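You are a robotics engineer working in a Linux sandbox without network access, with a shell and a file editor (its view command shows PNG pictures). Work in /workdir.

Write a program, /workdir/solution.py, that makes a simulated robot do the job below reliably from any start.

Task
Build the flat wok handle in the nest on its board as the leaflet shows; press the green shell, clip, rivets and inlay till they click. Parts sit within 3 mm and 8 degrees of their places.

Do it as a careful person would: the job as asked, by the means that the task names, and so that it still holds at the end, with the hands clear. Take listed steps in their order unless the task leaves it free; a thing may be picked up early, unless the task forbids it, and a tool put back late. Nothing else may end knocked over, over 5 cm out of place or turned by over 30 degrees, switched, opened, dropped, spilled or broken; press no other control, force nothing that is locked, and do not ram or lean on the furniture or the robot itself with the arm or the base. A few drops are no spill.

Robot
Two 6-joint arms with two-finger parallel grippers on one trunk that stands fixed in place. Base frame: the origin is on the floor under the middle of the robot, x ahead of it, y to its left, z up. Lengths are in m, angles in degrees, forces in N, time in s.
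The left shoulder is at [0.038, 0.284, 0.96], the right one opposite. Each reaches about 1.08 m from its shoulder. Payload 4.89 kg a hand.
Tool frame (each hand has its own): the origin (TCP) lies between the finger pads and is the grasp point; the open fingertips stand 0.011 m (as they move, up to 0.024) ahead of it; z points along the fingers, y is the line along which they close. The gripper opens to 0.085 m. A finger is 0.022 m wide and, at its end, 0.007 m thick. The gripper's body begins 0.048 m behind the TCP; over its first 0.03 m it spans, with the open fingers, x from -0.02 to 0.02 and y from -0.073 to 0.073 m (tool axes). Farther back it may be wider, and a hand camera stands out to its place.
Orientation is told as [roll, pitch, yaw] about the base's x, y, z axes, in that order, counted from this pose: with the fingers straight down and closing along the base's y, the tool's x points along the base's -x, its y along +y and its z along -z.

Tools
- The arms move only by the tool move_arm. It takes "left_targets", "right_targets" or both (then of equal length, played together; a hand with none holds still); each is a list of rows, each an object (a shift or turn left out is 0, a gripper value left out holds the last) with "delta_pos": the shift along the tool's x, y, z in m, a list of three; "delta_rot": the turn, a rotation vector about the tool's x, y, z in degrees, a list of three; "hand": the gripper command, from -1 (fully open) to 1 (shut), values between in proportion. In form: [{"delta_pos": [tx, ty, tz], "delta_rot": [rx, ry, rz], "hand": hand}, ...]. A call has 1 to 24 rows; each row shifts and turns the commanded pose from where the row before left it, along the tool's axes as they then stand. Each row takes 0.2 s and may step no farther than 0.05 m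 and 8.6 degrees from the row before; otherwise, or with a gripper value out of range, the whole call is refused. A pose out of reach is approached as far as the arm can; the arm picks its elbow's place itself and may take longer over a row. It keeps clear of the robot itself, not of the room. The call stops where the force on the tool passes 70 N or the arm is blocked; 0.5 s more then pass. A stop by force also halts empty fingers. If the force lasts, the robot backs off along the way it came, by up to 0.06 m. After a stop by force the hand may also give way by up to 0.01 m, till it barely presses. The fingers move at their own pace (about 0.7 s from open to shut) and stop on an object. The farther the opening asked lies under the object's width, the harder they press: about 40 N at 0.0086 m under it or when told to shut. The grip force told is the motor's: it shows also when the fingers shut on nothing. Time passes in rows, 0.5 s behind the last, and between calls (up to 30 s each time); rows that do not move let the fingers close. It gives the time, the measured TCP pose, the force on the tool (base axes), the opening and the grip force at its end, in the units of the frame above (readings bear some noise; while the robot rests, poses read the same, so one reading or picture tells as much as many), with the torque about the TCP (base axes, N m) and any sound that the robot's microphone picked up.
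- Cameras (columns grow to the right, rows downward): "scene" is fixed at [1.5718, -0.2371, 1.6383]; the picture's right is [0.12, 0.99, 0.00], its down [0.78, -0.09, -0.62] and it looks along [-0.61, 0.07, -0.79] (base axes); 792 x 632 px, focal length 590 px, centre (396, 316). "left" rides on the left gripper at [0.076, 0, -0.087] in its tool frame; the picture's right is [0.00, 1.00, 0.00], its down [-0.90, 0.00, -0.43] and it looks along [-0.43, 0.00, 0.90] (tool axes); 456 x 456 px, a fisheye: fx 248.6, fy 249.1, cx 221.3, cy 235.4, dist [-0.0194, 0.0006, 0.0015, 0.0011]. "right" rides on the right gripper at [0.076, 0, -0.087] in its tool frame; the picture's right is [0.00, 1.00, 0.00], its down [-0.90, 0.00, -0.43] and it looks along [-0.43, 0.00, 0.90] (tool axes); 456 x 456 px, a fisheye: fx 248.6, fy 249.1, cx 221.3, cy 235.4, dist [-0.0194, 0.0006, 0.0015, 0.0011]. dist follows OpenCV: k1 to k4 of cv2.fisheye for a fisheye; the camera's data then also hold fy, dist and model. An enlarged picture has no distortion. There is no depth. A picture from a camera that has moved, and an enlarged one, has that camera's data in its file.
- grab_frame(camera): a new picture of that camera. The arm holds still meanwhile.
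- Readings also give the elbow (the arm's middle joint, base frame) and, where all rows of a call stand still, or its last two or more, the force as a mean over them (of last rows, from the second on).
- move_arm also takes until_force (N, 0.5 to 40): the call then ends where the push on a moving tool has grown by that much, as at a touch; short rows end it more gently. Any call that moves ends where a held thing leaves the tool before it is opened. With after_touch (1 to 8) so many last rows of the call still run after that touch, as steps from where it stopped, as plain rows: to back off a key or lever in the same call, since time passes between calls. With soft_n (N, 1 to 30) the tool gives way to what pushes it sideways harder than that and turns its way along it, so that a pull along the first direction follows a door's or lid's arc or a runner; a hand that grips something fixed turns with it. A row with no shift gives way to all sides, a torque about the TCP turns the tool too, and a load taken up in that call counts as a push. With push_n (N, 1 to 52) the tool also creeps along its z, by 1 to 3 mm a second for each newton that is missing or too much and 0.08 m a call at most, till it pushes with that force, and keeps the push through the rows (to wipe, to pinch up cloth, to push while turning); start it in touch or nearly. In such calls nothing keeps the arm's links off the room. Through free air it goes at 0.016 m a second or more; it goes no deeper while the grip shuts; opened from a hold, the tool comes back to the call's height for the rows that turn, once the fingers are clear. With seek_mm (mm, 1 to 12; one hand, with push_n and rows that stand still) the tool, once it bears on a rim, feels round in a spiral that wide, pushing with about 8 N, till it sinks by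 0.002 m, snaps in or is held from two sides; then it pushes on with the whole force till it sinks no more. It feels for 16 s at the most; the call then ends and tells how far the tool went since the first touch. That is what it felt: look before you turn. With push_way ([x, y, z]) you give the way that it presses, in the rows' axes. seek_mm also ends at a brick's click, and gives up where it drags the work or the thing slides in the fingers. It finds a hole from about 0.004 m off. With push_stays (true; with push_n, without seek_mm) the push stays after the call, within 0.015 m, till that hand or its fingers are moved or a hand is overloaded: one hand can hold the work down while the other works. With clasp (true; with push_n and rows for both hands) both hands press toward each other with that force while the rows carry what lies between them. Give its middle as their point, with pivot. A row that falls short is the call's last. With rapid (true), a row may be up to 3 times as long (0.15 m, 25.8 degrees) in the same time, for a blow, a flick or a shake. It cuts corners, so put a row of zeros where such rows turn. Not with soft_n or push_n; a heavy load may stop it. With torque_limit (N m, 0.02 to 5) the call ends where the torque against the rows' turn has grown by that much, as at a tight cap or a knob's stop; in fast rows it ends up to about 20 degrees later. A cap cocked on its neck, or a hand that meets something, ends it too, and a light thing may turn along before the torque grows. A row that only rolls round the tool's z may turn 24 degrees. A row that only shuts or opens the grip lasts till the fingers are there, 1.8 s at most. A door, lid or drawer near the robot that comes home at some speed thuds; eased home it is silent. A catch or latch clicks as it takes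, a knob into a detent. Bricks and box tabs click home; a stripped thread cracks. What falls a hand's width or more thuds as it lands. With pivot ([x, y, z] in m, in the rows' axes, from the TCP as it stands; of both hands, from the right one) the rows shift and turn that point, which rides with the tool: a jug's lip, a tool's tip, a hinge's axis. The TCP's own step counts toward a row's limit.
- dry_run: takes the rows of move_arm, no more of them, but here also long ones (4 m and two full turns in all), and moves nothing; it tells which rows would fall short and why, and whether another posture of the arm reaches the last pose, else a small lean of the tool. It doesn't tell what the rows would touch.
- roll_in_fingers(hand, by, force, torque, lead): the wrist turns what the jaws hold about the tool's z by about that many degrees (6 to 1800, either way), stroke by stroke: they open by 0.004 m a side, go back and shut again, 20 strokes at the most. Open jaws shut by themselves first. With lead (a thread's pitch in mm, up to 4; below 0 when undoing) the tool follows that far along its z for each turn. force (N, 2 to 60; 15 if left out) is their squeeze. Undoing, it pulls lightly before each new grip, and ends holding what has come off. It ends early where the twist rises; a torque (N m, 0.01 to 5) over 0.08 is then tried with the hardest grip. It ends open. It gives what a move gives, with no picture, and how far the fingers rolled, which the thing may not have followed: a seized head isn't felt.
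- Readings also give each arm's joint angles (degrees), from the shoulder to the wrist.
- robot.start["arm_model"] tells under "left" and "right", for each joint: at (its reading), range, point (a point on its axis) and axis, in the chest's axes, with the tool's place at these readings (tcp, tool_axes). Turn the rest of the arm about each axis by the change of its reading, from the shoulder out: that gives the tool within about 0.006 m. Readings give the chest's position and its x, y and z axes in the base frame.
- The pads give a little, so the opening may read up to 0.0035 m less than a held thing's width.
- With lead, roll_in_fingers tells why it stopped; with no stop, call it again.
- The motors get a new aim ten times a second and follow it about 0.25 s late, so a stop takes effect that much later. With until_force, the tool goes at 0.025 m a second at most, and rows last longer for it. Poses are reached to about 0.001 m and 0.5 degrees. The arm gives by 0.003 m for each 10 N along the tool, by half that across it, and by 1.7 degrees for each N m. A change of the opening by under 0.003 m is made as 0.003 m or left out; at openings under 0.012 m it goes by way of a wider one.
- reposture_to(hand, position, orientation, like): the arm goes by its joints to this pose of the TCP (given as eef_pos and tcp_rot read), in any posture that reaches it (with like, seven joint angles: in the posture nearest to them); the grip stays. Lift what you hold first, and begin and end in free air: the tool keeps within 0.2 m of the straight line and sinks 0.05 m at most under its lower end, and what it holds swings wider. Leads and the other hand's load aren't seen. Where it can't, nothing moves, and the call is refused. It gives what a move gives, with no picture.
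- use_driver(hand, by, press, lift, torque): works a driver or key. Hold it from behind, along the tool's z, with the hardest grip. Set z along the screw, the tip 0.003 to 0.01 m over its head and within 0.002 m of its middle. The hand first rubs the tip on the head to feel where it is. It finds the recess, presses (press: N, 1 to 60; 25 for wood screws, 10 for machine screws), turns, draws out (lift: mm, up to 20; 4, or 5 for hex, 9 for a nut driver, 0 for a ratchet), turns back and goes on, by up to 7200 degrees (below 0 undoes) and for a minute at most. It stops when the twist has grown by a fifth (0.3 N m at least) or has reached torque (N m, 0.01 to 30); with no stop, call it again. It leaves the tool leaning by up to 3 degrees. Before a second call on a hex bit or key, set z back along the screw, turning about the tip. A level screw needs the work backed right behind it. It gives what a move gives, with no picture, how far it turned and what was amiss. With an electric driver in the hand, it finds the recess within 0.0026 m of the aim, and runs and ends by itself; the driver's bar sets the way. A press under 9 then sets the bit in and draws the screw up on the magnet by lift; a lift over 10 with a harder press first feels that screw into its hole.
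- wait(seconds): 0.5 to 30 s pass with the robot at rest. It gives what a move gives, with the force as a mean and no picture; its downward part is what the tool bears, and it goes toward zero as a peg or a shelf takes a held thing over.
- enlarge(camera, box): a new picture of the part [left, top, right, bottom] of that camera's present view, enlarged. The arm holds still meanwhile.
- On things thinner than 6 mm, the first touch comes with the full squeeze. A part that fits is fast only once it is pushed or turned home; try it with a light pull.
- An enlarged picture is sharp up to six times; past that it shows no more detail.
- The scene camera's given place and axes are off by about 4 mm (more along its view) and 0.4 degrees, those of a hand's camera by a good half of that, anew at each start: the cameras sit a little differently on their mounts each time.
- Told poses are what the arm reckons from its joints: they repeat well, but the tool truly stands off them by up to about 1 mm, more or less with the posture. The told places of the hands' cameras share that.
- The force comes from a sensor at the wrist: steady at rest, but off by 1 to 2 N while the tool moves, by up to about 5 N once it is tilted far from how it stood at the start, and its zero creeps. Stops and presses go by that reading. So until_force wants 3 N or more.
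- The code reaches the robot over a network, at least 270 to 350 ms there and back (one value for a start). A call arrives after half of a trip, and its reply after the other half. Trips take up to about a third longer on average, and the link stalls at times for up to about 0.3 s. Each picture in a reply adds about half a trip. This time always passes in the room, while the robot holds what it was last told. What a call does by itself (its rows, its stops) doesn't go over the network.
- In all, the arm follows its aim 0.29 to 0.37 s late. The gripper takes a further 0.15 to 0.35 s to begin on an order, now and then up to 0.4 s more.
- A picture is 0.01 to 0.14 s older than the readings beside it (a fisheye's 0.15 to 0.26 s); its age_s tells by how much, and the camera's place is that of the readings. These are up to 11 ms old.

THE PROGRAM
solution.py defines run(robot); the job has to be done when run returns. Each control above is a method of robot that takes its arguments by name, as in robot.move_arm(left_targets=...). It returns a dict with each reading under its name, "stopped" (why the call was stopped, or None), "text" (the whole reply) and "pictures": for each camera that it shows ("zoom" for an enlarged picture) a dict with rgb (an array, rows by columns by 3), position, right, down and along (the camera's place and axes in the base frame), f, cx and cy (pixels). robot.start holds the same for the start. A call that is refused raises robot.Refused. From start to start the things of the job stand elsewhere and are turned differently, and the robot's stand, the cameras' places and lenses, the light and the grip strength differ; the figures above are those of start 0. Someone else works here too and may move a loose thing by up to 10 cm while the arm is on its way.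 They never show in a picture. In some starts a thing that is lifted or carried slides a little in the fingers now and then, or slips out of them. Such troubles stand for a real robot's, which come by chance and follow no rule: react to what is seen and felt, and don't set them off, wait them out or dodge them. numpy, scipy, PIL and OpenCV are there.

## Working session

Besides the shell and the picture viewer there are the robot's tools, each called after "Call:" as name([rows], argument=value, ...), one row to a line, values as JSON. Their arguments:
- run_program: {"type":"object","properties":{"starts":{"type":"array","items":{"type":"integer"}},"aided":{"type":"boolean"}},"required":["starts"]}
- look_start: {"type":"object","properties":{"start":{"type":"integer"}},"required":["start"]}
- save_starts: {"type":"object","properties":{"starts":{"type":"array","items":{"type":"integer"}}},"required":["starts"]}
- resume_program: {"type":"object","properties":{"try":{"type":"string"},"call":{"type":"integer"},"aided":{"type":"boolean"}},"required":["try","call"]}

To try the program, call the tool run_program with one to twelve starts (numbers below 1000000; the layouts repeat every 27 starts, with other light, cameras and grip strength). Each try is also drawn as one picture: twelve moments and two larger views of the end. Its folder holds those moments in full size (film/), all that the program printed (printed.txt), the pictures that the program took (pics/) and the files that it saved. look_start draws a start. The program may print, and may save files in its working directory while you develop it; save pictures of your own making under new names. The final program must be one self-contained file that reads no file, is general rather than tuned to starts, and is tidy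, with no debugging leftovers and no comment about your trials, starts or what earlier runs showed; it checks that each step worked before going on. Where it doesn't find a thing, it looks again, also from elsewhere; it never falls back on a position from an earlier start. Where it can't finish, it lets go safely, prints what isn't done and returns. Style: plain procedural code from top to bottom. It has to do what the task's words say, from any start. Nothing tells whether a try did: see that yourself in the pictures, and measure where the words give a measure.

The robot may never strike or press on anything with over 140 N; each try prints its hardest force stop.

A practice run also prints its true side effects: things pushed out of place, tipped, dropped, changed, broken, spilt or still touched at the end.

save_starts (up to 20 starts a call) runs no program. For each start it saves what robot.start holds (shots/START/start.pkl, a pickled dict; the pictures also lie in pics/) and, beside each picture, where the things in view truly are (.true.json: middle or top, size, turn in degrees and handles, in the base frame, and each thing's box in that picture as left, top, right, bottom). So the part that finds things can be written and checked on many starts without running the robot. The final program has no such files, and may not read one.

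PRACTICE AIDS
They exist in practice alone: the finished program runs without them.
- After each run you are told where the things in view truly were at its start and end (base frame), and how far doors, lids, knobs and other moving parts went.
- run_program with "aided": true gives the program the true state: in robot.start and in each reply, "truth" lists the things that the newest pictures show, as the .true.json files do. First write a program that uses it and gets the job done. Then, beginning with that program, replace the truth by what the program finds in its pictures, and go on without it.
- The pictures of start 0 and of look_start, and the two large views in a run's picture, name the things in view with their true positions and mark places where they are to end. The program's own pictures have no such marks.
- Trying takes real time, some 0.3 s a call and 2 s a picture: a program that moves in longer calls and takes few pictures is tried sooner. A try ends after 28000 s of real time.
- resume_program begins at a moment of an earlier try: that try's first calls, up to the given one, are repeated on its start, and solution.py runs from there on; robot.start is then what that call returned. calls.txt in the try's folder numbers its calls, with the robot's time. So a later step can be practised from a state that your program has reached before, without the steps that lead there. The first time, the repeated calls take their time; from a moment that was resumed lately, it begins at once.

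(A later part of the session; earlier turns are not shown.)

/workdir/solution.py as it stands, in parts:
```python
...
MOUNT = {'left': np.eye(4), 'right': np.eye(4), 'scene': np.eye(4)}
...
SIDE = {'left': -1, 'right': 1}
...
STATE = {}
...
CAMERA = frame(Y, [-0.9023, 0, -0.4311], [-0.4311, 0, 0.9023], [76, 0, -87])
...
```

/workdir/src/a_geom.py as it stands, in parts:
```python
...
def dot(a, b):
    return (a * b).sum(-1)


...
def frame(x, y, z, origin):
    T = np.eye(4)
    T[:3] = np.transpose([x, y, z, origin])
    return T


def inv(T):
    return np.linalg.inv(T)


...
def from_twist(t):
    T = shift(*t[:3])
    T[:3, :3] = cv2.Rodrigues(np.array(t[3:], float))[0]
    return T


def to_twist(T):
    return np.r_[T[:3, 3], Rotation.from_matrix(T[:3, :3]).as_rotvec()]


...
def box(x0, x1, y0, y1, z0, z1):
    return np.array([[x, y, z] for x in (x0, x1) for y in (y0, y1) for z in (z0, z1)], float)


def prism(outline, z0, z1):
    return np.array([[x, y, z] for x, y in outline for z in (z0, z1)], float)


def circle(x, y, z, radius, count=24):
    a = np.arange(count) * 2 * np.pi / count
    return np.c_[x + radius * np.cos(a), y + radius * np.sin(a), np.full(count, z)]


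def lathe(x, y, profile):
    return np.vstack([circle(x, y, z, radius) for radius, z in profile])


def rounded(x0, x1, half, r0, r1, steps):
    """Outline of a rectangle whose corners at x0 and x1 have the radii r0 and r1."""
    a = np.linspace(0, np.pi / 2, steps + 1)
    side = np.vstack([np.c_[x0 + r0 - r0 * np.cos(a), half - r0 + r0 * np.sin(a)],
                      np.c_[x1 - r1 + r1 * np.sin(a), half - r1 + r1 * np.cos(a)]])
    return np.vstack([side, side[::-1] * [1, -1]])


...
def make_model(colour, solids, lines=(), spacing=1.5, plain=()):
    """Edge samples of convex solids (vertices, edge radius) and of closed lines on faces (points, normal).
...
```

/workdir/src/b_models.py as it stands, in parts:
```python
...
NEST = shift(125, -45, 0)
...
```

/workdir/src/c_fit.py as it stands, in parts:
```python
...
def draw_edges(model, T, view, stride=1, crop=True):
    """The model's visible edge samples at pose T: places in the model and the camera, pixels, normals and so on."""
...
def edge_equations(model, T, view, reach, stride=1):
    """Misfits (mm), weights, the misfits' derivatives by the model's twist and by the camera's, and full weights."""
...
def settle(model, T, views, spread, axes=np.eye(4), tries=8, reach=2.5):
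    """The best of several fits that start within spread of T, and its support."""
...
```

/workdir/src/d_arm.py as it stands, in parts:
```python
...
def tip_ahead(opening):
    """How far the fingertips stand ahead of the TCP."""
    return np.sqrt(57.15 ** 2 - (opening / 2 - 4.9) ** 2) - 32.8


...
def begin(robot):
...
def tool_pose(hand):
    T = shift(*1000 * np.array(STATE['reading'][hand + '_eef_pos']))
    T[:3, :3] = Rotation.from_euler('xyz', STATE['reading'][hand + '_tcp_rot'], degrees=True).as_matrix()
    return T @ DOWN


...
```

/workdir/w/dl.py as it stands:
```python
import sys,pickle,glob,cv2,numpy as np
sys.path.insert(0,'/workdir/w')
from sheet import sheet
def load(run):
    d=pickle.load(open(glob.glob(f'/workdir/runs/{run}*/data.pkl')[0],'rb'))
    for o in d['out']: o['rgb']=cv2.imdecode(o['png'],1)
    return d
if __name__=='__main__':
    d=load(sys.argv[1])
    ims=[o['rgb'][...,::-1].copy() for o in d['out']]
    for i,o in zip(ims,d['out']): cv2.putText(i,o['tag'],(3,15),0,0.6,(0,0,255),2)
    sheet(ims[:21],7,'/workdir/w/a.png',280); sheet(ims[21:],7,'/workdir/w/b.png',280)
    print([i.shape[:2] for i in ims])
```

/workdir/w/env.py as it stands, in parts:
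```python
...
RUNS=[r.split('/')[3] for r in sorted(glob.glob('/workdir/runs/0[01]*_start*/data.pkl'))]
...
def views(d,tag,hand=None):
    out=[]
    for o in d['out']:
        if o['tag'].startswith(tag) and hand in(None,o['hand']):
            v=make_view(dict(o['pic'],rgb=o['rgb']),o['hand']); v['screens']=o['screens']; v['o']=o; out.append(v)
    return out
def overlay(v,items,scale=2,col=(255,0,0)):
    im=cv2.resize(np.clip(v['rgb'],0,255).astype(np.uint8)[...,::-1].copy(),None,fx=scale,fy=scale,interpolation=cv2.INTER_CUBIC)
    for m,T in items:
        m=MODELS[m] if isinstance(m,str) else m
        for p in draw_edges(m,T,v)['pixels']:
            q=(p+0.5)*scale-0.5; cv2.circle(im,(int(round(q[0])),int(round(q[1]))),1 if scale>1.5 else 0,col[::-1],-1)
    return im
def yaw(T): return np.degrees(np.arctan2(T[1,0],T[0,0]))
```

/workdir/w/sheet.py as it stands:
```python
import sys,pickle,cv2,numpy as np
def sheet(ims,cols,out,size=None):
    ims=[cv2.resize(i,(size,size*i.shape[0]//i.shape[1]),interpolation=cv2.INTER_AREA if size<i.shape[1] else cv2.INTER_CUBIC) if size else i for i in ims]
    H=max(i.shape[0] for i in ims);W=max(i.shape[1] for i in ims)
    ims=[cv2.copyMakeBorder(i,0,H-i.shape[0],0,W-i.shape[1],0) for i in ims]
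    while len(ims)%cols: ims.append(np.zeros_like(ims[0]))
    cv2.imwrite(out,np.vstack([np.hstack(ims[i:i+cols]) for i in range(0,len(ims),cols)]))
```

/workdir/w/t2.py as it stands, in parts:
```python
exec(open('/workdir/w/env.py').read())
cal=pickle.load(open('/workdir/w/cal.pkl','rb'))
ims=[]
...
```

View /workdir/w/a.png

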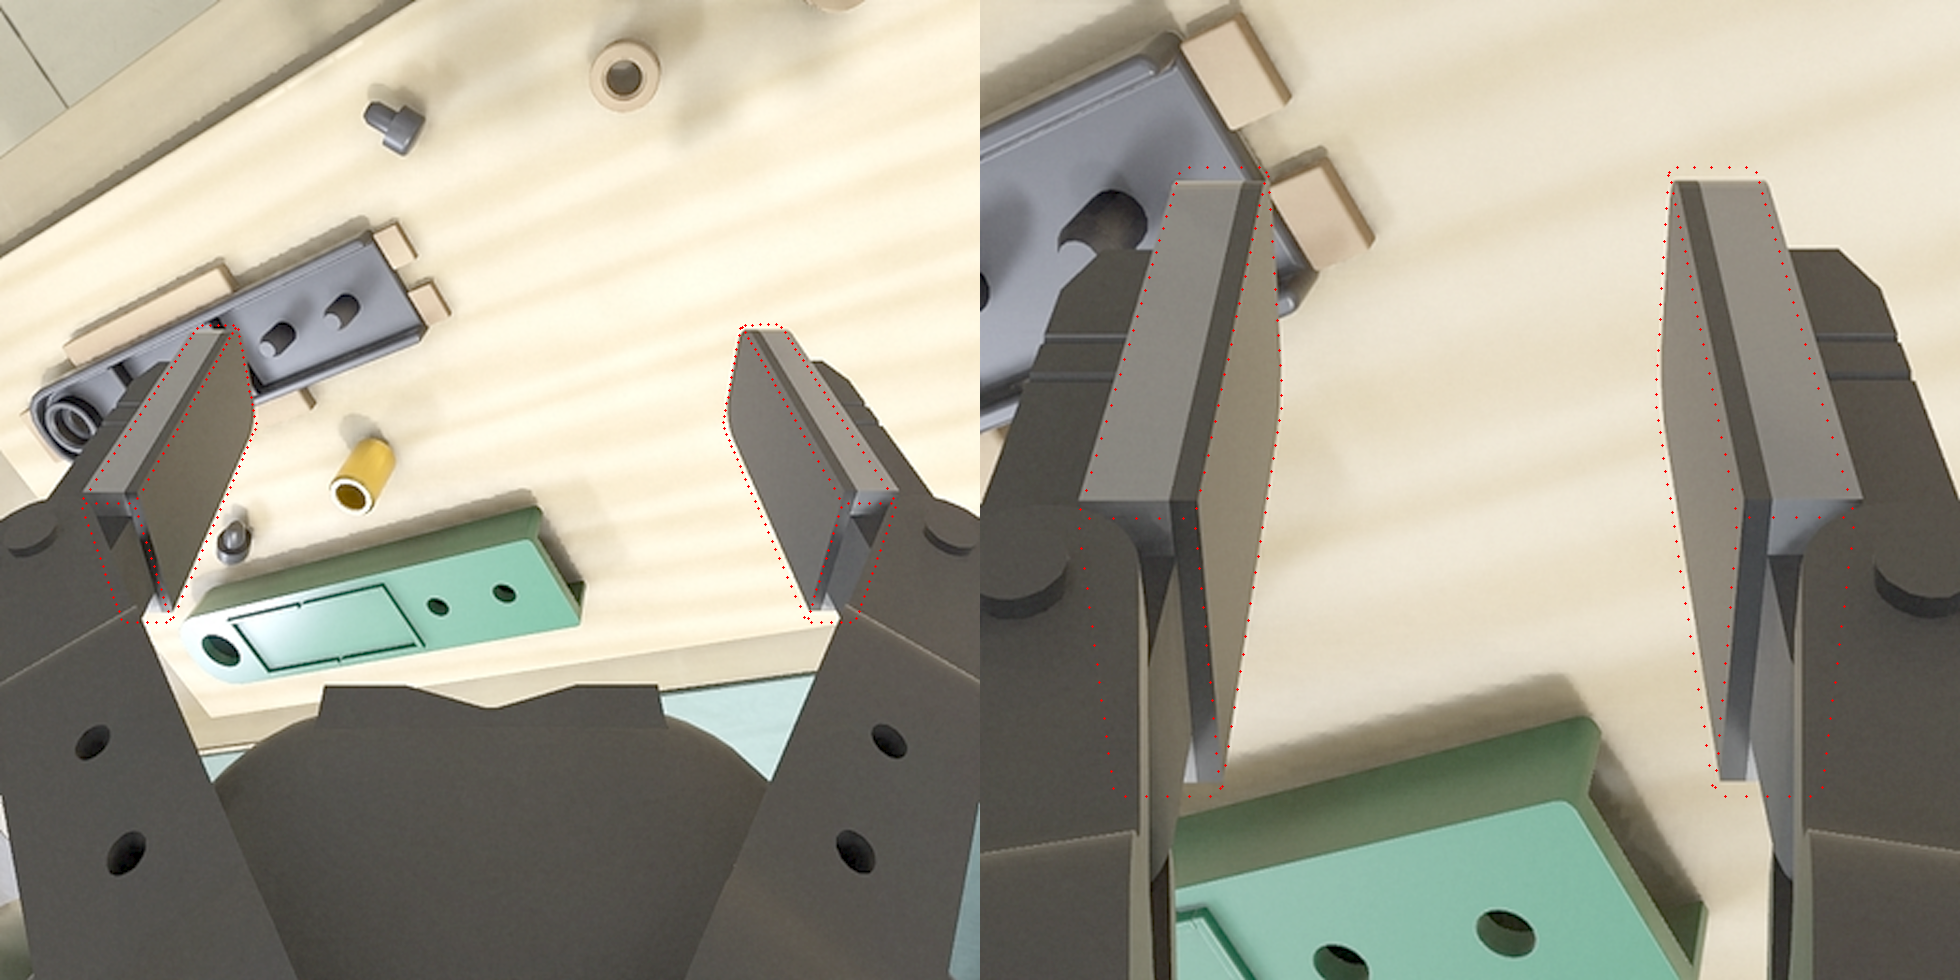

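```bash
cd /workdir && cat > w/t3.py <<'E'
exec(open('/workdir/w/env.py').read())
for r in RUNS[1:9]:
    d=load(r)
    for hand in SIDE:
        v=views(d,'fingers',hand)[1]; im=v['rgb'][...,1]
        # average profile across the right pad's inner edge
        P=[]
        for y in range(215,330):
            row=im[y,290:360]; g=-np.diff(cv2.GaussianBlur(row[None],(0,0),1.5)[0]); i=np.argmax(g[8:-9])+8
            if row[i-7]<140: continue
            a,b=row[i-7:i-4].mean(),row[i+6:i+9].mean()
            seg=row[i-7:i+9]; c=((seg-b)/(a-b)).sum()-0.5
            P.append(np.r_[np.interp(c+np.arange(-4,4.1,1),np.arange(16),(seg-b)/(a-b)),a,b])
        if len(P)>10: print(r,hand[0],np.median(P,0))
E
python w/t3.py
```

```text
009_start27 l [  1.     0.99   1.01   1.03   0.47  -0.03   0.     0.01   0.   203.    90.67]
009_start27 r [  1.     0.99   1.01   1.02   0.47  -0.03   0.01   0.01   0.01 237.33  87.67]
009_start28 l [  1.     1.     1.01   0.91   0.48   0.08   0.     0.01   0.01 150.33  49.67]
009_start28 r [  0.99   0.99   1.     0.94   0.49   0.07  -0.     0.01   0.01 202.    71.67]
009_start38 l [  1.     1.     1.01   0.99   0.48   0.01  -0.     0.01   0.01 184.33  83.  ]
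009_start38 r [  0.99   0.99   0.99   0.85   0.5    0.14   0.01   0.01   0.01 169.33  63.  ]
009_start43 l [  0.98   0.97   0.97   0.99   0.54   0.03   0.     0.01   0.01 171.33  62.5 ]
009_start43 r [  1.     1.     1.01   0.94   0.47   0.05   0.     0.01   0.01 206.67  66.33]
009_start47 l [  0.99   1.     1.01   0.9    0.49   0.1    0.     0.01   0.   225.33  88.  ]
009_start47 r [  1.     0.99   1.01   0.98   0.46   0.02   0.     0.01   0.01 181.33  65.67]
009_start52 l [  0.99   0.99   0.99   0.98   0.49   0.02   0.01   0.01   0.01 162.67  64.83]
009_start52 r [  0.99   0.99   0.99   0.89   0.5    0.12   0.01   0.     0.   153.33  60.33]
010_start29 l [   nan    nan    nan    nan    nan    nan    nan    nan    nan 180.33 174.  ]
010_start29 r [  1.     0.99   1.01   0.97   0.47   0.03   0.     0.01   0.01 218.    84.67]
010_start31 l [  1.     1.     1.01   0.93   0.47   0.06  -0.     0.01   0.   174.33  66.33]
010_start31 r [  0.99   1.     1.     0.87   0.5    0.12   0.     0.01   0.   185.    64.  ]/workdir/w/t3.py:12: RuntimeWarning: divide by zero encountered in divide
  seg=row[i-7:i+9]; c=((seg-b)/(a-b)).sum()-0.5
numpy/_core/_methods.py:51: RuntimeWarning: invalid value encountered in reduce
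  return umr_sum(a, axis, dtype, out, keepdims, initial, where)
/workdir/w/t3.py:13: RuntimeWarning: divide by zero encountered in divide
  P.append(np.r_[np.interp(c+np.arange(-4,4.1,1),np.arange(16),(seg-b)/(a-b)),a,b])
```

```bash
cd /workdir && cat > w/t3.py <<'E'
exec(open('/workdir/w/env.py').read())
for s in range(0,29,4):
    class R: start=pickle.load(open(f'/workdir/shots/{s}/start.pkl','rb'))
    begin(R)
    for h in SIDE:
        p=R.start['pictures'][h]; told=frame(p['right'],p['down'],p['along'],1000*np.array(p['position']))
        t=to_twist(inv(CAMERA)@inv(tool_pose(h))@told); print(s,h[0],t[:3],np.degrees(t[3:]),p['f'],STATE['shoulder'][h],end=' | ')
    print()
E
python w/t3.py
```

```text
0 l [ 0.2  -0.4   0.36] [-0.01  0.03  0.11] 248.6 [ 59.83 420.02 960.1 ] | 0 r [ 0.1   0.26 -0.32] [0.01 0.06 0.09] 248.6 [  60.17 -419.98  960.1 ] | 
4 l [-0.92  0.37  0.62] [-0.03 -0.06 -0.05] 248.6 [ 59.73 420.12 960.  ] | 4 r [ 0.    0.62 -0.37] [-0.01 -0.04 -0.06] 248.6 [  60.07 -419.88  960.  ] | 
8 l [0.6  0.24 0.67] [ 0.09 -0.07  0.05] 248.6 [ 59.9 420.2 960. ] | 8 r [ 0.    0.35 -0.27] [ 0.04 -0.05  0.03] 248.6 [  59.9 -419.8  960. ] | 
12 l [-0.27  0.51  0.8 ] [ 0.05 -0.04  0.02] 248.6 [ 59.9 419.9 960.1] | 12 r [ 0.4   0.62 -0.15] [ 0.06  0.05 -0.04] 248.6 [  59.9 -420.1  960.1] | 
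16 l [0.1  0.33 0.71] [0.01 0.02 0.  ] 248.6 [ 60.  420.1 960. ] | 16 r [-0.2   0.44 -0.23] [ 0.07  0.03 -0.06] 248.6 [  60.  -419.9  960. ] | 
20 l [-0.1   0.22  0.81] [-0.04 -0.08 -0.06] 248.6 [ 59.9 419.9 959.9] | 20 r [ 0.    0.31 -0.41] [-0.01 -0.04 -0.04] 248.6 [  59.9 -420.1  959.9] | 
24 l [-0.5   0.07  0.44] [ 0.17 -0.01  0.07] 248.6 [ 59.9 420.1 959.9] | 24 r [ 0.4   0.43 -0.09] [ 0.1  -0.05  0.07] 248.6 [  59.9 -419.9  959.9] | 
28 l [ 0.   -0.17  0.36] [ 0.05 -0.09  0.02] 248.6 [ 60.1 420.1 960. ] | 28 r [ 0.1   0.58 -0.06] [-0.   -0.08  0.02] 248.6 [  60.1 -419.9  960. ] | 
```

```bash
cd /workdir && cat > w/t3.py <<'E'
exec(open('/workdir/w/env.py').read())
for r in RUNS[1:5]:
    d=load(r); D={h:[] for h in SIDE}; seen=set()
    for o in d['out']:
        p=o['pic']; told=frame(p['right'],p['down'],p['along'],1000*np.array(p['position'])); tool=told@inv(CAMERA)
        k=min([i for i,l in enumerate(d['log']) if l[0]==o['hand']],key=lambda i:np.linalg.norm(d['log'][i][2]-tool))
        if k in seen: continue
        seen.add(k); l=d['log'][k]
        t=to_twist(inv(l[2])@tool); a=to_twist(inv(l[1])@tool)
        D[o['hand']].append(np.r_[t[:3],np.degrees(t[3:]),tool[:3,3]-l[2][:3,3],tool[:3,3]-l[1][:3,3]])
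    for h in SIDE:
        x=np.array(D[h]); print(r,h[0],len(x),x.mean(0),x.std(0))
print(x); print(d['out'][3]['pic'])
E
python w/t3.py
```

```text
009_start27 l 12 [-0.05  0.31  0.44  0.03  0.07  0.01 -0.07  0.49 -0.45  0.23  0.67 -1.85] [0.37 0.33 0.27 0.11 0.06 0.07 0.24 0.24 0.2  0.33 0.3  0.28]
009_start27 r 19 [ 0.   -0.02 -0.07 -0.    0.1   0.01 -0.04 -0.03  0.09 -0.47 -0.49 -0.27] [0.26 0.31 0.24 0.08 0.08 0.06 0.22 0.33 0.25 0.31 0.32 0.32]
009_start28 l 16 [ 0.02 -0.22  0.22  0.04  0.01  0.04 -0.16 -0.27 -0.29 -0.24 -0.67 -0.64] [0.31 0.3  0.27 0.06 0.09 0.05 0.19 0.28 0.25 0.45 0.56 0.52]
009_start28 r 15 [-0.41 -0.17 -0.13  0.04  0.05  0.02  0.27 -0.01  0.23  0.87 -1.03  0.22] [0.24 0.17 0.27 0.06 0.11 0.05 0.24 0.31 0.3  0.38 0.43 0.4 ]
009_start38 l 8 [-0.02 -0.24  0.37  0.    0.1   0.08  0.06 -0.37 -0.31 -0.06 -0.44 -0.06] [0.37 0.31 0.22 0.07 0.09 0.09 0.36 0.22 0.24 0.35 0.39 0.24]
009_start38 r 23 [-0.32 -0.04 -0.07 -0.02  0.03  0.1   0.27  0.09  0.14 -0.65 -0.07 -0.06] [0.21 0.32 0.27 0.09 0.08 0.06 0.21 0.32 0.28 0.36 0.36 0.37]
009_start43 l 14 [-0.63  0.03  0.56  0.02  0.06 -0.01  0.75 -0.23 -0.5   0.73 -0.66 -0.27] [0.41 0.23 0.33 0.06 0.07 0.07 0.22 0.23 0.28 0.23 0.53 0.21]
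009_start43 r 17 [-0.34  0.01 -0.12 -0.01  0.05 -0.01  0.09  0.14  0.19  0.16 -0.36  0.13] [0.25 0.23 0.25 0.08 0.09 0.05 0.31 0.3  0.26 0.34 0.39 0.34]
[[-0.27  0.08 -0.35 -0.02  0.06  0.03  0.27  0.08  0.36 -0.23 -0.22  0.26]
 [-0.44  0.15 -0.72  0.01  0.03 -0.02  0.03  0.32  0.79  0.82 -0.24  0.88]
 [ 0.02 -0.13  0.2   0.1   0.11  0.01 -0.06 -0.1  -0.21  0.43 -0.34  0.58]
 [-0.37 -0.03 -0.04  0.01  0.06  0.12  0.15  0.27  0.21  0.45 -0.37  0.24]
 [-0.78  0.3   0.37 -0.08  0.05  0.03 -0.61  0.6  -0.32 -0.12 -0.17 -0.03]
 [-0.5   0.07 -0.42  0.05  0.   -0.1   0.   -0.39  0.52  0.23 -0.7   0.41]
 [ 0.16 -0.31 -0.29  0.04  0.1   0.02 -0.18 -0.3   0.3  -0.23 -0.75  0.5 ]
 [-0.54  0.29 -0.02 -0.03  0.07 -0.01  0.16  0.57  0.13 -0.02  0.26 -0.28]
 [-0.22  0.09 -0.11 -0.    0.05 -0.06  0.06  0.2   0.15 -0.29  0.37  0.05]
 [-0.42 -0.4  -0.04 -0.01 -0.17 -0.07  0.54 -0.14  0.15  0.05 -0.58  0.26]
 [-0.17  0.26  0.02  0.04  0.12  0.02  0.1   0.29  0.06  0.34  0.09  0.27]
 [-0.38  0.33 -0.09 -0.02  0.05  0.01  0.13  0.45  0.18  0.74  0.11  0.09]
 [-0.67 -0.4   0.04  0.02  0.03 -0.04  0.75 -0.21  0.01  0.29 -0.61 -0.28]
 [-0.53 -0.02  0.06 -0.05 -0.07 -0.01  0.51 -0.04  0.18  0.41 -0.96 -0.24]
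 [-0.48 -0.12 -0.32 -0.04  0.04  0.04 -0.18  0.4   0.4   0.23 -0.96 -0.32]
 [-0.39 -0.08 -0.38 -0.26  0.31 -0.07 -0.02  0.39  0.4  -0.15 -0.58 -0.26]
 [ 0.12  0.15  0.04  0.05  0.06 -0.06 -0.18 -0.01 -0.07 -0.32 -0.5   0.04]]
{'position': array([ 0.76, -0.18,  0.9 ]), 'right': array([-0.81,  0.53, -0.25]), 'down': array([0.17, 0.62, 0.76]), 'along': array([ 0.57,  0.57, -0.59]), 'f': 471.7, 'cx': 222.1, 'cy': 269.4, 'age_s': 0.236}
```

```bash
cd /workdir && cat > w/ba3.py <<'E'
exec(open('/workdir/w/env.py').read())
from scipy.spatial import cKDTree
import multiprocessing as mp
cal=pickle.load(open('/workdir/w/cal.pkl','rb'))
P0=dict(a=0.,t=6.7,rub=1.6,w=11.,tip85=-0.3,tip30=-0.3,L=36.2,r=3.,a85=0.,
        hl=83.,hw=18.,wall=8.8,wr=1.,er=15.5,floor=4.1,inw=14.8,ringo=11.15,ringi=8.7,ringh=8.7,ringx=66.,p1=-64.,p2=-38.,pr=3.9,pt=2.55,ph=14.6,pc=12.6,r1=-17.25,r2=31.35,rw=1.35,rh=8.7,nh=5.,ny=19.)
def finger(p,gap):
    h=gap/2+p['a']+(p['a85'] if gap>60 else 0); tip=tip_ahead(gap)+(p['tip85'] if gap>60 else p['tip30'])
    o=rounded(tip-p['L'],tip,p['w'],0,p['r'],3)
    so=[];li=[];pl=[]
    for s in(1,-1):
        so.append((np.array([[x,s*y,z] for z,x in o for y in(h,h+p['t'])]),0))
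        li.append((np.array([[p['w'],s*(h+p['rub']),z] for z in(tip-p['L']+.2,tip-3)]),X))
        pl+=[box(-7.5,7.5,s*(h+p['t']),s*(h+13),tip-45,tip-6.5),box(-8,8,s*(h+3),s*(h+16),tip-70,tip-p['L']-0.5)]
    return make_model('neutral',so,li,1.5,pl)
def shell(p):
    hl,hw=p['hl'],p['hw']; th=hw-p['inw']
    outer, inner = rounded(-hl,hl,hw,0,p['er'],4), rounded(-hl,hl-th,p['inw'],0,p['er']-th,4)
    so=[(prism(outer,0,p['floor']),0),(lathe(p['ringx'],0,[(p['ringo'],p['floor']),(p['ringo'],p['ringh'])]),0)]
    so+=[(box(-hl,hl-p['er'],s*p['inw'],s*hw,0,p['wall']),p['wr']) for s in(1,-1)]
    so+=[(prism([*outer[i:i+2],*inner[i:i+2]],0,p['wall']),p['wr']) for i in range(5,14)]
    so+=[(lathe(x,0,[(p['pr'],p['floor']),(p['pr'],p['pc']),(p['pt'],p['ph'])]),0) for x in(p['p1'],p['p2'])]
    so+=[(box(x-p['rw'],x+p['rw'],-p['inw'],p['inw'],p['floor'],p['rh']),0.4) for x in(p['r1'],p['r2'])]
    nest=[box(-30,50,s*19,s*27.5,0,5) for s in(1,-1)]+[box(83.6,93,-12,12,0,4.5)]+[box(-91.6,-83.4,s*4,s*16,0,3.5) for s in(1,-1)]
    return make_model('neutral',so,[(circle(p['ringx'],0,p['ringh'],p['ringi']),Z)],2,nest)
FK=list(P0)[:9]; SK=list(P0)[9:-2]; KEYS=FK+SK
def sens(m,ms,T,v):
    e=draw_edges(m,T,v); out=[]
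    for m2 in ms:
        f=draw_edges(m2,T,v)
        dd,i=cKDTree(np.c_[f['points'],f['normals']]).query(np.c_[e['points'],e['normals']])
        out.append(np.where(dd<0.3,dot(f['pixels'][i]-e['pixels'],e['normals'])*e['seen'][:,2]/v['f']/0.04,0))
    return np.array(out).T
def work(a):
    r,hand,p,st=a
    d=load(r); WOOD[hand]=cal[r][hand][2]; STATE['board']=d['B']
    sv=views(d,'cal',hand); fv=views(d,'fingers',hand)
    for v in fv: v['screens']=[]
    S=shell(p); F=[finger(p,v['o']['gap']) for v in fv]; tools=[v['told']@inv(CAMERA) for v in fv]
    if st is None:
        MOUNT[hand]=np.eye(4)
        Tf=settle(F[1],tools[1],fv[1:],(2,2,2,.2,.2,.2),tries=6)[0]
        MOUNT[hand]=inv(fv[1]['told'])@tools[1]@inv(Tf)@fv[1]['told']
        T=d['B']@NEST
        alone=[settle(S,T,[v],(2,2,1.5,.3,.3,.6),tries=6)[0] for v in sv]
        own=np.array([to_twist(inv(v['told'])@T@inv(q)@v['told']) for v,q in zip(sv,alone)])
    else: MOUNT[hand],T,own=st
    n=12+30
    spread=np.r_[50,50,0.4,.001,.001,1,[2]*3,[.004]*3,([.35]*3+[.0008]*3)*5]
    for it,reach in enumerate((1,.7,.5,.5)):
        last=it==3; N=n+len(KEYS)*last
        A=np.zeros((N,N)); A[:n,:n]=np.diag(1/spread**2); b=np.zeros(N)
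        b[:n]=-A[:n,:n]@np.r_[0,0,T[2,3]-759,T[2,1],-T[2,0],0,to_twist(MOUNT[hand]),own.ravel()]
        if last: Ss=[shell({**p,k:p[k]+.04}) for k in SK]
        sc=[]
        for i,v in enumerate(sv+fv):
            if i<5: m,TT,v=S,T,dict(v,told=v['told']@from_twist(own[i]))
            else: m,TT=F[i-5],tools[i-5]
            mis,w,Jp,Jc,full=edge_equations(m,TT,v,reach); sc.append(w.sum()/full.sum())
            J=np.zeros((len(mis),N)); J[:,6:12]=Jc
            if i<5:
                J[:,:6]=Jp; J[:,12+6*i:18+6*i]=Jc
                if last: J[:,n+len(FK):]=sens(S,Ss,TT,v)
            elif last: J[:,n:n+len(FK)]=sens(m,[finger({**p,k:p[k]+.04},v['o']['gap']) for k in FK],TT,v)
            A+=J.T*w@J/reach; b+=J.T*w@mis/reach
        step=np.linalg.solve(A[:n,:n],b[:n])
        T=T@from_twist(step[:6]); MOUNT[hand]=MOUNT[hand]@from_twist(step[6:12]); own=own+step[12:].reshape(-1,6)
    K=np.linalg.solve(A[:n,:n],A[:n,n:])
    return (MOUNT[hand],T,own),A[n:,n:]-A[n:,:n]@K,b[n:]-K.T@b[:n],sc,(inv(d['B']@NEST)@T)[:3,3]
if __name__=='__main__':
    jobs=[(r,h) for r in RUNS for h in SIDE]; p=dict(P0); sts=[None]*len(jobs)
    with mp.Pool(2) as pool:
        for it in range(4):
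            res=pool.map(work,[(r,h,p,s if it!=2 else None) for (r,h),s in zip(jobs,sts)]); sts=[x[0] for x in res]
            A=sum(x[1] for x in res)+np.eye(len(KEYS))*20; b=sum(x[2] for x in res)
            for k,s in zip(KEYS,np.linalg.solve(A,b)): p[k]+=s
            print({k:round(float(v),2) for k,v in p.items()},np.mean([x[3] for x in res],0),flush=True)
    for (r,h),x in zip(jobs,res):
        m=to_twist(x[0][0]); print(r[4:],h[0],x[4],f'{yaw(x[0][1]):.2f}',m[:3],np.degrees(m[3:]),np.array(x[3]),f'{np.abs(x[0][2][:,:3]).max():.2f}')
        cal[r][h]=(x[0][0],x[0][1],cal[r][h][2])
    pickle.dump(cal,open('/workdir/w/cal2.pkl','wb'))
E
time python w/ba3.py
```

```text
{'a': 0.1, 't': 6.73, 'rub': 1.63, 'w': 10.89, 'tip85': 0.43, 'tip30': -0.13, 'L': 36.82, 'r': 3.71, 'a85': 0.17, 'hl': 82.73, 'hw': 17.75, 'wall': 8.68, 'wr': 0.8, 'er': 15.15, 'floor': 4.16, 'inw': 14.77, 'ringo': 11.15, 'ringi': 8.61, 'ringh': 8.58, 'ringx': 66.0, 'p1': -63.9, 'p2': -37.9, 'pr': 3.91, 'pt': 2.58, 'ph': 14.48, 'pc': 12.37, 'r1': -17.18, 'r2': 31.42, 'rw': 1.41, 'rh': 8.51, 'nh': 5.0, 'ny': 19.0} [0.44 0.48 0.46 0.44 0.44 0.47 0.32]
{'a': 0.12, 't': 6.71, 'rub': 1.59, 'w': 10.91, 'tip85': 0.82, 'tip30': 0.24, 'L': 37.1, 'r': 4.23, 'a85': 0.17, 'hl': 82.59, 'hw': 17.64, 'wall': 8.65, 'wr': 0.68, 'er': 14.98, 'floor': 4.23, 'inw': 14.77, 'ringo': 11.16, 'ringi': 8.56, 'ringh': 8.56, 'ringx': 66.02, 'p1': -63.84, 'p2': -37.85, 'pr': 3.92, 'pt': 2.6, 'ph': 14.48, 'pc': 12.21, 'r1': -17.13, 'r2': 31.46, 'rw': 1.46, 'rh': 8.55, 'nh': 5.0, 'ny': 19.0} [0.47 0.48 0.49 0.43 0.43 0.57 0.39]
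{'a': 0.16, 't': 6.7, 'rub': 1.58, 'w': 10.95, 'tip85': 1.11, 'tip30': 0.56, 'L': 37.32, 'r': 4.53, 'a85': 0.22, 'hl': 82.57, 'hw': 17.59, 'wall': 8.63, 'wr': 0.62, 'er': 14.76, 'floor': 4.23, 'inw': 14.82, 'ringo': 11.16, 'ringi': 8.53, 'ringh': 8.55, 'ringx': 66.13, 'p1': -63.8, 'p2': -37.79, 'pr': 3.93, 'pt': 2.61, 'ph': 14.48, 'pc': 12.05, 'r1': -17.09, 'r2': 31.56, 'rw': 1.49, 'rh': 8.54, 'nh': 5.0, 'ny': 19.0} [0.5  0.49 0.5  0.42 0.43 0.58 0.39]
{'a': 0.16, 't': 6.69, 'rub': 1.57, 'w': 10.95, 'tip85': 1.3, 'tip30': 0.77, 'L': 37.41, 'r': 4.71, 'a85': 0.2, 'hl': 82.56, 'hw': 17.58, 'wall': 8.58, 'wr': 0.44, 'er': 14.62, 'floor': 4.16, 'inw': 14.85, 'ringo': 11.17, 'ringi': 8.51, 'ringh': 8.47, 'ringx': 66.15, 'p1': -63.76, 'p2': -37.75, 'pr': 3.93, 'pt': 2.62, 'ph': 14.44, 'pc': 11.89, 'r1': -17.08, 'r2': 31.58, 'rw': 1.51, 'rh': 8.48, 'nh': 5.0, 'ny': 19.0} [0.54 0.51 0.51 0.43 0.44 0.58 0.39]
start9 l [-0.07  0.19  0.48] -45.15 [ 0.8   1.35 -1.22] [-0.16 -0.16  0.26] [0.58 0.54 0.46 0.4  0.4  0.52 0.36] 0.75
start9 r [-0.93  0.87  0.91] -45.19 [ 0.65  2.19 -3.68] [-0.01  0.06 -0.05] [0.52 0.51 0.51 0.41 0.44 0.61 0.45] 0.65
start27 l [-1.27  0.61 -0.28] -45.10 [ 0.08 -0.72 -1.3 ] [-0.01 -0.04  0.09] [0.54 0.53 0.5  0.45 0.45 0.54 0.43] 0.19
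start27 r [-0.26  0.2   0.42] -45.14 [ 0.71 -0.81  0.71] [ 0.01 -0.1  -0.19] [0.55 0.52 0.5  0.43 0.46 0.62 0.28] 0.25
start28 l [-0.43 -0.15 -0.77] -45.06 [ 0.1  -0.14 -5.02] [-0.    0.19  0.14] [0.5  0.53 0.53 0.46 0.46 0.58 0.42] 0.31
start28 r [ 0.43 -0.22  0.18] -45.14 [ 1.15 -1.37 -2.94] [-0.13 -0.15 -0.07] [0.53 0.51 0.53 0.41 0.45 0.55 0.37] 0.42
start38 l [0.04 0.02 0.2 ] -45.29 [ 2.58  0.92 -1.92] [-0.08 -0.22 -0.05] [0.61 0.59 0.59 0.54 0.54 0.62 0.4 ] 0.50
start38 r [-0.91  0.54  0.52] -45.14 [-1.23 -2.56  5.44] [-0.11  0.2   0.07] [0.5  0.49 0.5  0.41 0.41 0.63 0.45] 0.34
start43 l [ 0.21  0.95 -0.09] -45.05 [-0.02 -0.74 -2.87] [-0.02  0.01  0.09] [0.53 0.53 0.53 0.47 0.47 0.67 0.36] 0.34
start43 r [-0.27  0.4   0.31] -45.19 [-1.3  -0.65  1.71] [-0.09 -0.2  -0.05] [0.51 0.52 0.49 0.41 0.44 0.67 0.43] 0.49
start47 l [-0.01  0.66 -0.74] -45.09 [ 1.9  -0.38 -0.49] [ 0.01 -0.14 -0.04] [0.62 0.49 0.55 0.43 0.42 0.4  0.38] 0.22
start47 r [-0.56  0.35  0.48] -45.06 [ 0.25 -0.09 -4.7 ] [-0.06  0.04 -0.17] [0.55 0.52 0.57 0.43 0.38 0.52 0.37] 0.45
start52 l [-0.14  0.16  0.17] -45.12 [-0.17  1.88  0.03] [-0.07 -0.06  0.26] [0.56 0.52 0.55 0.43 0.48 0.72 0.43] 0.44
start52 r [0.15 0.39 0.19] -45.08 [-0.42  1.16 -1.55] [-0.1  -0.07  0.15] [0.62 0.49 0.5  0.41 0.44 0.63 0.43] 0.36
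start29 l [ 1.01  0.66 -1.58] -45.06 [ 0.98  1.14 -0.99] [ 0.31 -0.77 -0.08] [0.42 0.15 0.3  0.28 0.34 0.09 0.1 ] 1.88
start29 r [0.04 0.27 0.48] -45.18 [ 0.4  -1.5   0.96] [-0.23 -0.11  0.19] [0.54 0.54 0.56 0.45 0.46 0.67 0.43] 0.37
start31 l [-0.6   0.37 -0.79] -44.92 [ 2.45  0.02 -0.65] [ 0.01 -0.08  0.09] [0.64 0.47 0.54 0.47 0.36 0.59 0.41] 0.59
start31 r [-0.9   0.18 -0.34] -45.18 [-1.74 -0.54  4.59] [ 0.14 -0.1   0.03] [0.52 0.49 0.49 0.39 0.4  0.57 0.41] 0.24
start32 l [-0.49  1.31 -0.08] -45.10 [ 1.7   0.49 -2.13] [ 0.13 -0.27  0.33] [0.58 0.6  0.55 0.52 0.55 0.64 0.53] 0.45
start32 r [ 0.81 -0.02  0.63] -45.13 [-1.43 -1.56  1.28] [0.06 0.1  0.  ] [0.52 0.5  0.54 0.41 0.36 0.7  0.54] 0.58
start33 l [-1.1  -1.08 -0.22] -45.11 [ 0.56 -0.05 -1.7 ] [-0.07 -0.22 -0.18] [0.49 0.51 0.48 0.39 0.42 0.56 0.36] 0.26
start33 r [-0.48 -0.45 -0.21] -44.99 [-1.1   0.59 -2.3 ] [-0.05 -0.11  0.17] [0.51 0.48 0.45 0.38 0.41 0.55 0.37] 0.27
start34 l [-0.06  0.11  0.36] -45.11 [-0.79  0.73  3.18] [-0.08 -0.24  0.08] [0.57 0.58 0.52 0.46 0.46 0.53 0.37] 0.58
start34 r [0.47 0.28 0.42] -45.06 [-1.26  0.52  0.43] [ 0.09 -0.09  0.23] [0.46 0.49 0.43 0.4  0.4  0.56 0.41] 0.33
start35 l [-0.16 -0.25  0.15] -45.00 [ 0.17  0.8  -0.27] [ 0.09 -0.01  0.12] [0.59 0.52 0.54 0.44 0.44 0.63 0.37] 0.29
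start35 r [-1.1   0.46  0.68] -45.05 [2.44 1.28 1.49] [-0.27 -0.17 -0.01] [0.56 0.52 0.56 0.4  0.44 0.62 0.35] 0.45
start37 l [-1.1   0.41 -0.21] -45.22 [-0.5   1.41  2.21] [-0.12  0.01 -0.  ] [0.54 0.52 0.49 0.43 0.48 0.65 0.44] 0.29
start37 r [-0.3   0.14  0.51] -45.26 [ 0.57  0.1  -2.81] [ 0.    0.06 -0.09] [0.54 0.56 0.52 0.43 0.46 0.62 0.4 ] 0.32
start40 l [-0.59 -0.24 -1.31] -45.18 [ 1.14  0.1  -1.81] [-0.07 -0.15  0.09] [0.52 0.5  0.46 0.42 0.53 0.39 0.38] 0.68
start40 r [ 0.24 -0.16 -0.02] -45.10 [-0.71 -0.19 -5.4 ] [-0.31 -0.1  -0.05] [0.54 0.52 0.54 0.41 0.49 0.65 0.36] 0.24
start42 l [-0.41 -0.56 -0.31] -45.17 [-1.36  0.44  1.28] [ 0.11 -0.22 -0.21] [0.52 0.5  0.49 0.38 0.43 0.58 0.44] 0.27
start42 r [0.58 0.18 0.43] -45.14 [-0.26 -1.49 -1.54] [ 0.   -0.1   0.02] [0.55 0.52 0.52 0.41 0.46 0.66 0.43] 0.30
start45 l [0.77 0.99 0.11] -45.21 [ 0.86 -2.88  0.61] [-0.11  0.01  0.15] [0.58 0.54 0.49 0.48 0.5  0.53 0.39] 0.42
start45 r [-0.84  0.61  0.16] -45.14 [ 0.5   0.48 -4.35] [-0.14  0.16 -0.02] [0.55 0.52 0.55 0.44 0.47 0.64 0.39] 0.29
start49 l [-0.1  -0.68 -0.15] -45.24 [ 0.08  1.46 -3.57] [ 0.02 -0.05 -0.09] [0.46 0.5  0.45 0.43 0.43 0.62 0.36] 0.35
start49 r [ 0.41 -0.21  0.6 ] -45.25 [-1.65 -0.15 -1.62] [-0.05 -0.07  0.08] [0.53 0.49 0.48 0.42 0.44 0.57 0.35] 0.39
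start51 l [ 0.3   0.04 -0.04] -45.17 [-0.02  0.27  1.26] [-0.   -0.32 -0.29] [0.53 0.52 0.52 0.42 0.43 0.64 0.39] 0.24
start51 r [-0.03  0.15  0.43] -45.06 [1.29 0.47 2.33] [-0.05 -0.02 -0.13] [0.55 0.52 0.54 0.44 0.39 0.66 0.45] 0.59
real	9m20.249s
user	17m48.520s
sys	0m2.105s
```

```bash
cd /workdir && cat > w/t2.py <<'E'
exec(open('/workdir/w/ba3.py').read().split("if __name__")[0])
cal=pickle.load(open('/workdir/w/cal2.pkl','rb'))
p={'a': 0.16, 't': 6.69, 'rub': 1.57, 'w': 10.95, 'tip85': 1.3, 'tip30': 0.77, 'L': 37.41, 'r': 4.71, 'a85': 0.2, 'hl': 82.56, 'hw': 17.58, 'wall': 8.58, 'wr': 0.44, 'er': 14.62, 'floor': 4.16, 'inw': 14.85, 'ringo': 11.17, 'ringi': 8.51, 'ringh': 8.47, 'ringx': 66.15, 'p1': -63.76, 'p2': -37.75, 'pr': 3.93, 'pt': 2.62, 'ph': 14.44, 'pc': 11.89, 'r1': -17.08, 'r2': 31.58, 'rw': 1.51, 'rh': 8.48}
ims=[]
for r,hand in(('010_start29','left'),('010_start32','right')):
    d=load(r); MOUNT[hand],T,WOOD[hand]=cal[r][hand]
    for v in views(d,'fingers',hand):
        g=v['o']['gap']; v['screens']=[]; print(g)
        ims.append(overlay(v,[(finger(p,g),v['told']@inv(CAMERA))],1.45))
    ims.append(overlay(views(d,'cal',hand)[1],[(shell(p),T)],1.45))
sheet([(255*(i/255)**0.7).astype(np.uint8) for i in ims],3,'/workdir/w/a.png')
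E
python w/t2.py
```

```text
85.3
29.5
85.1
30.4
```

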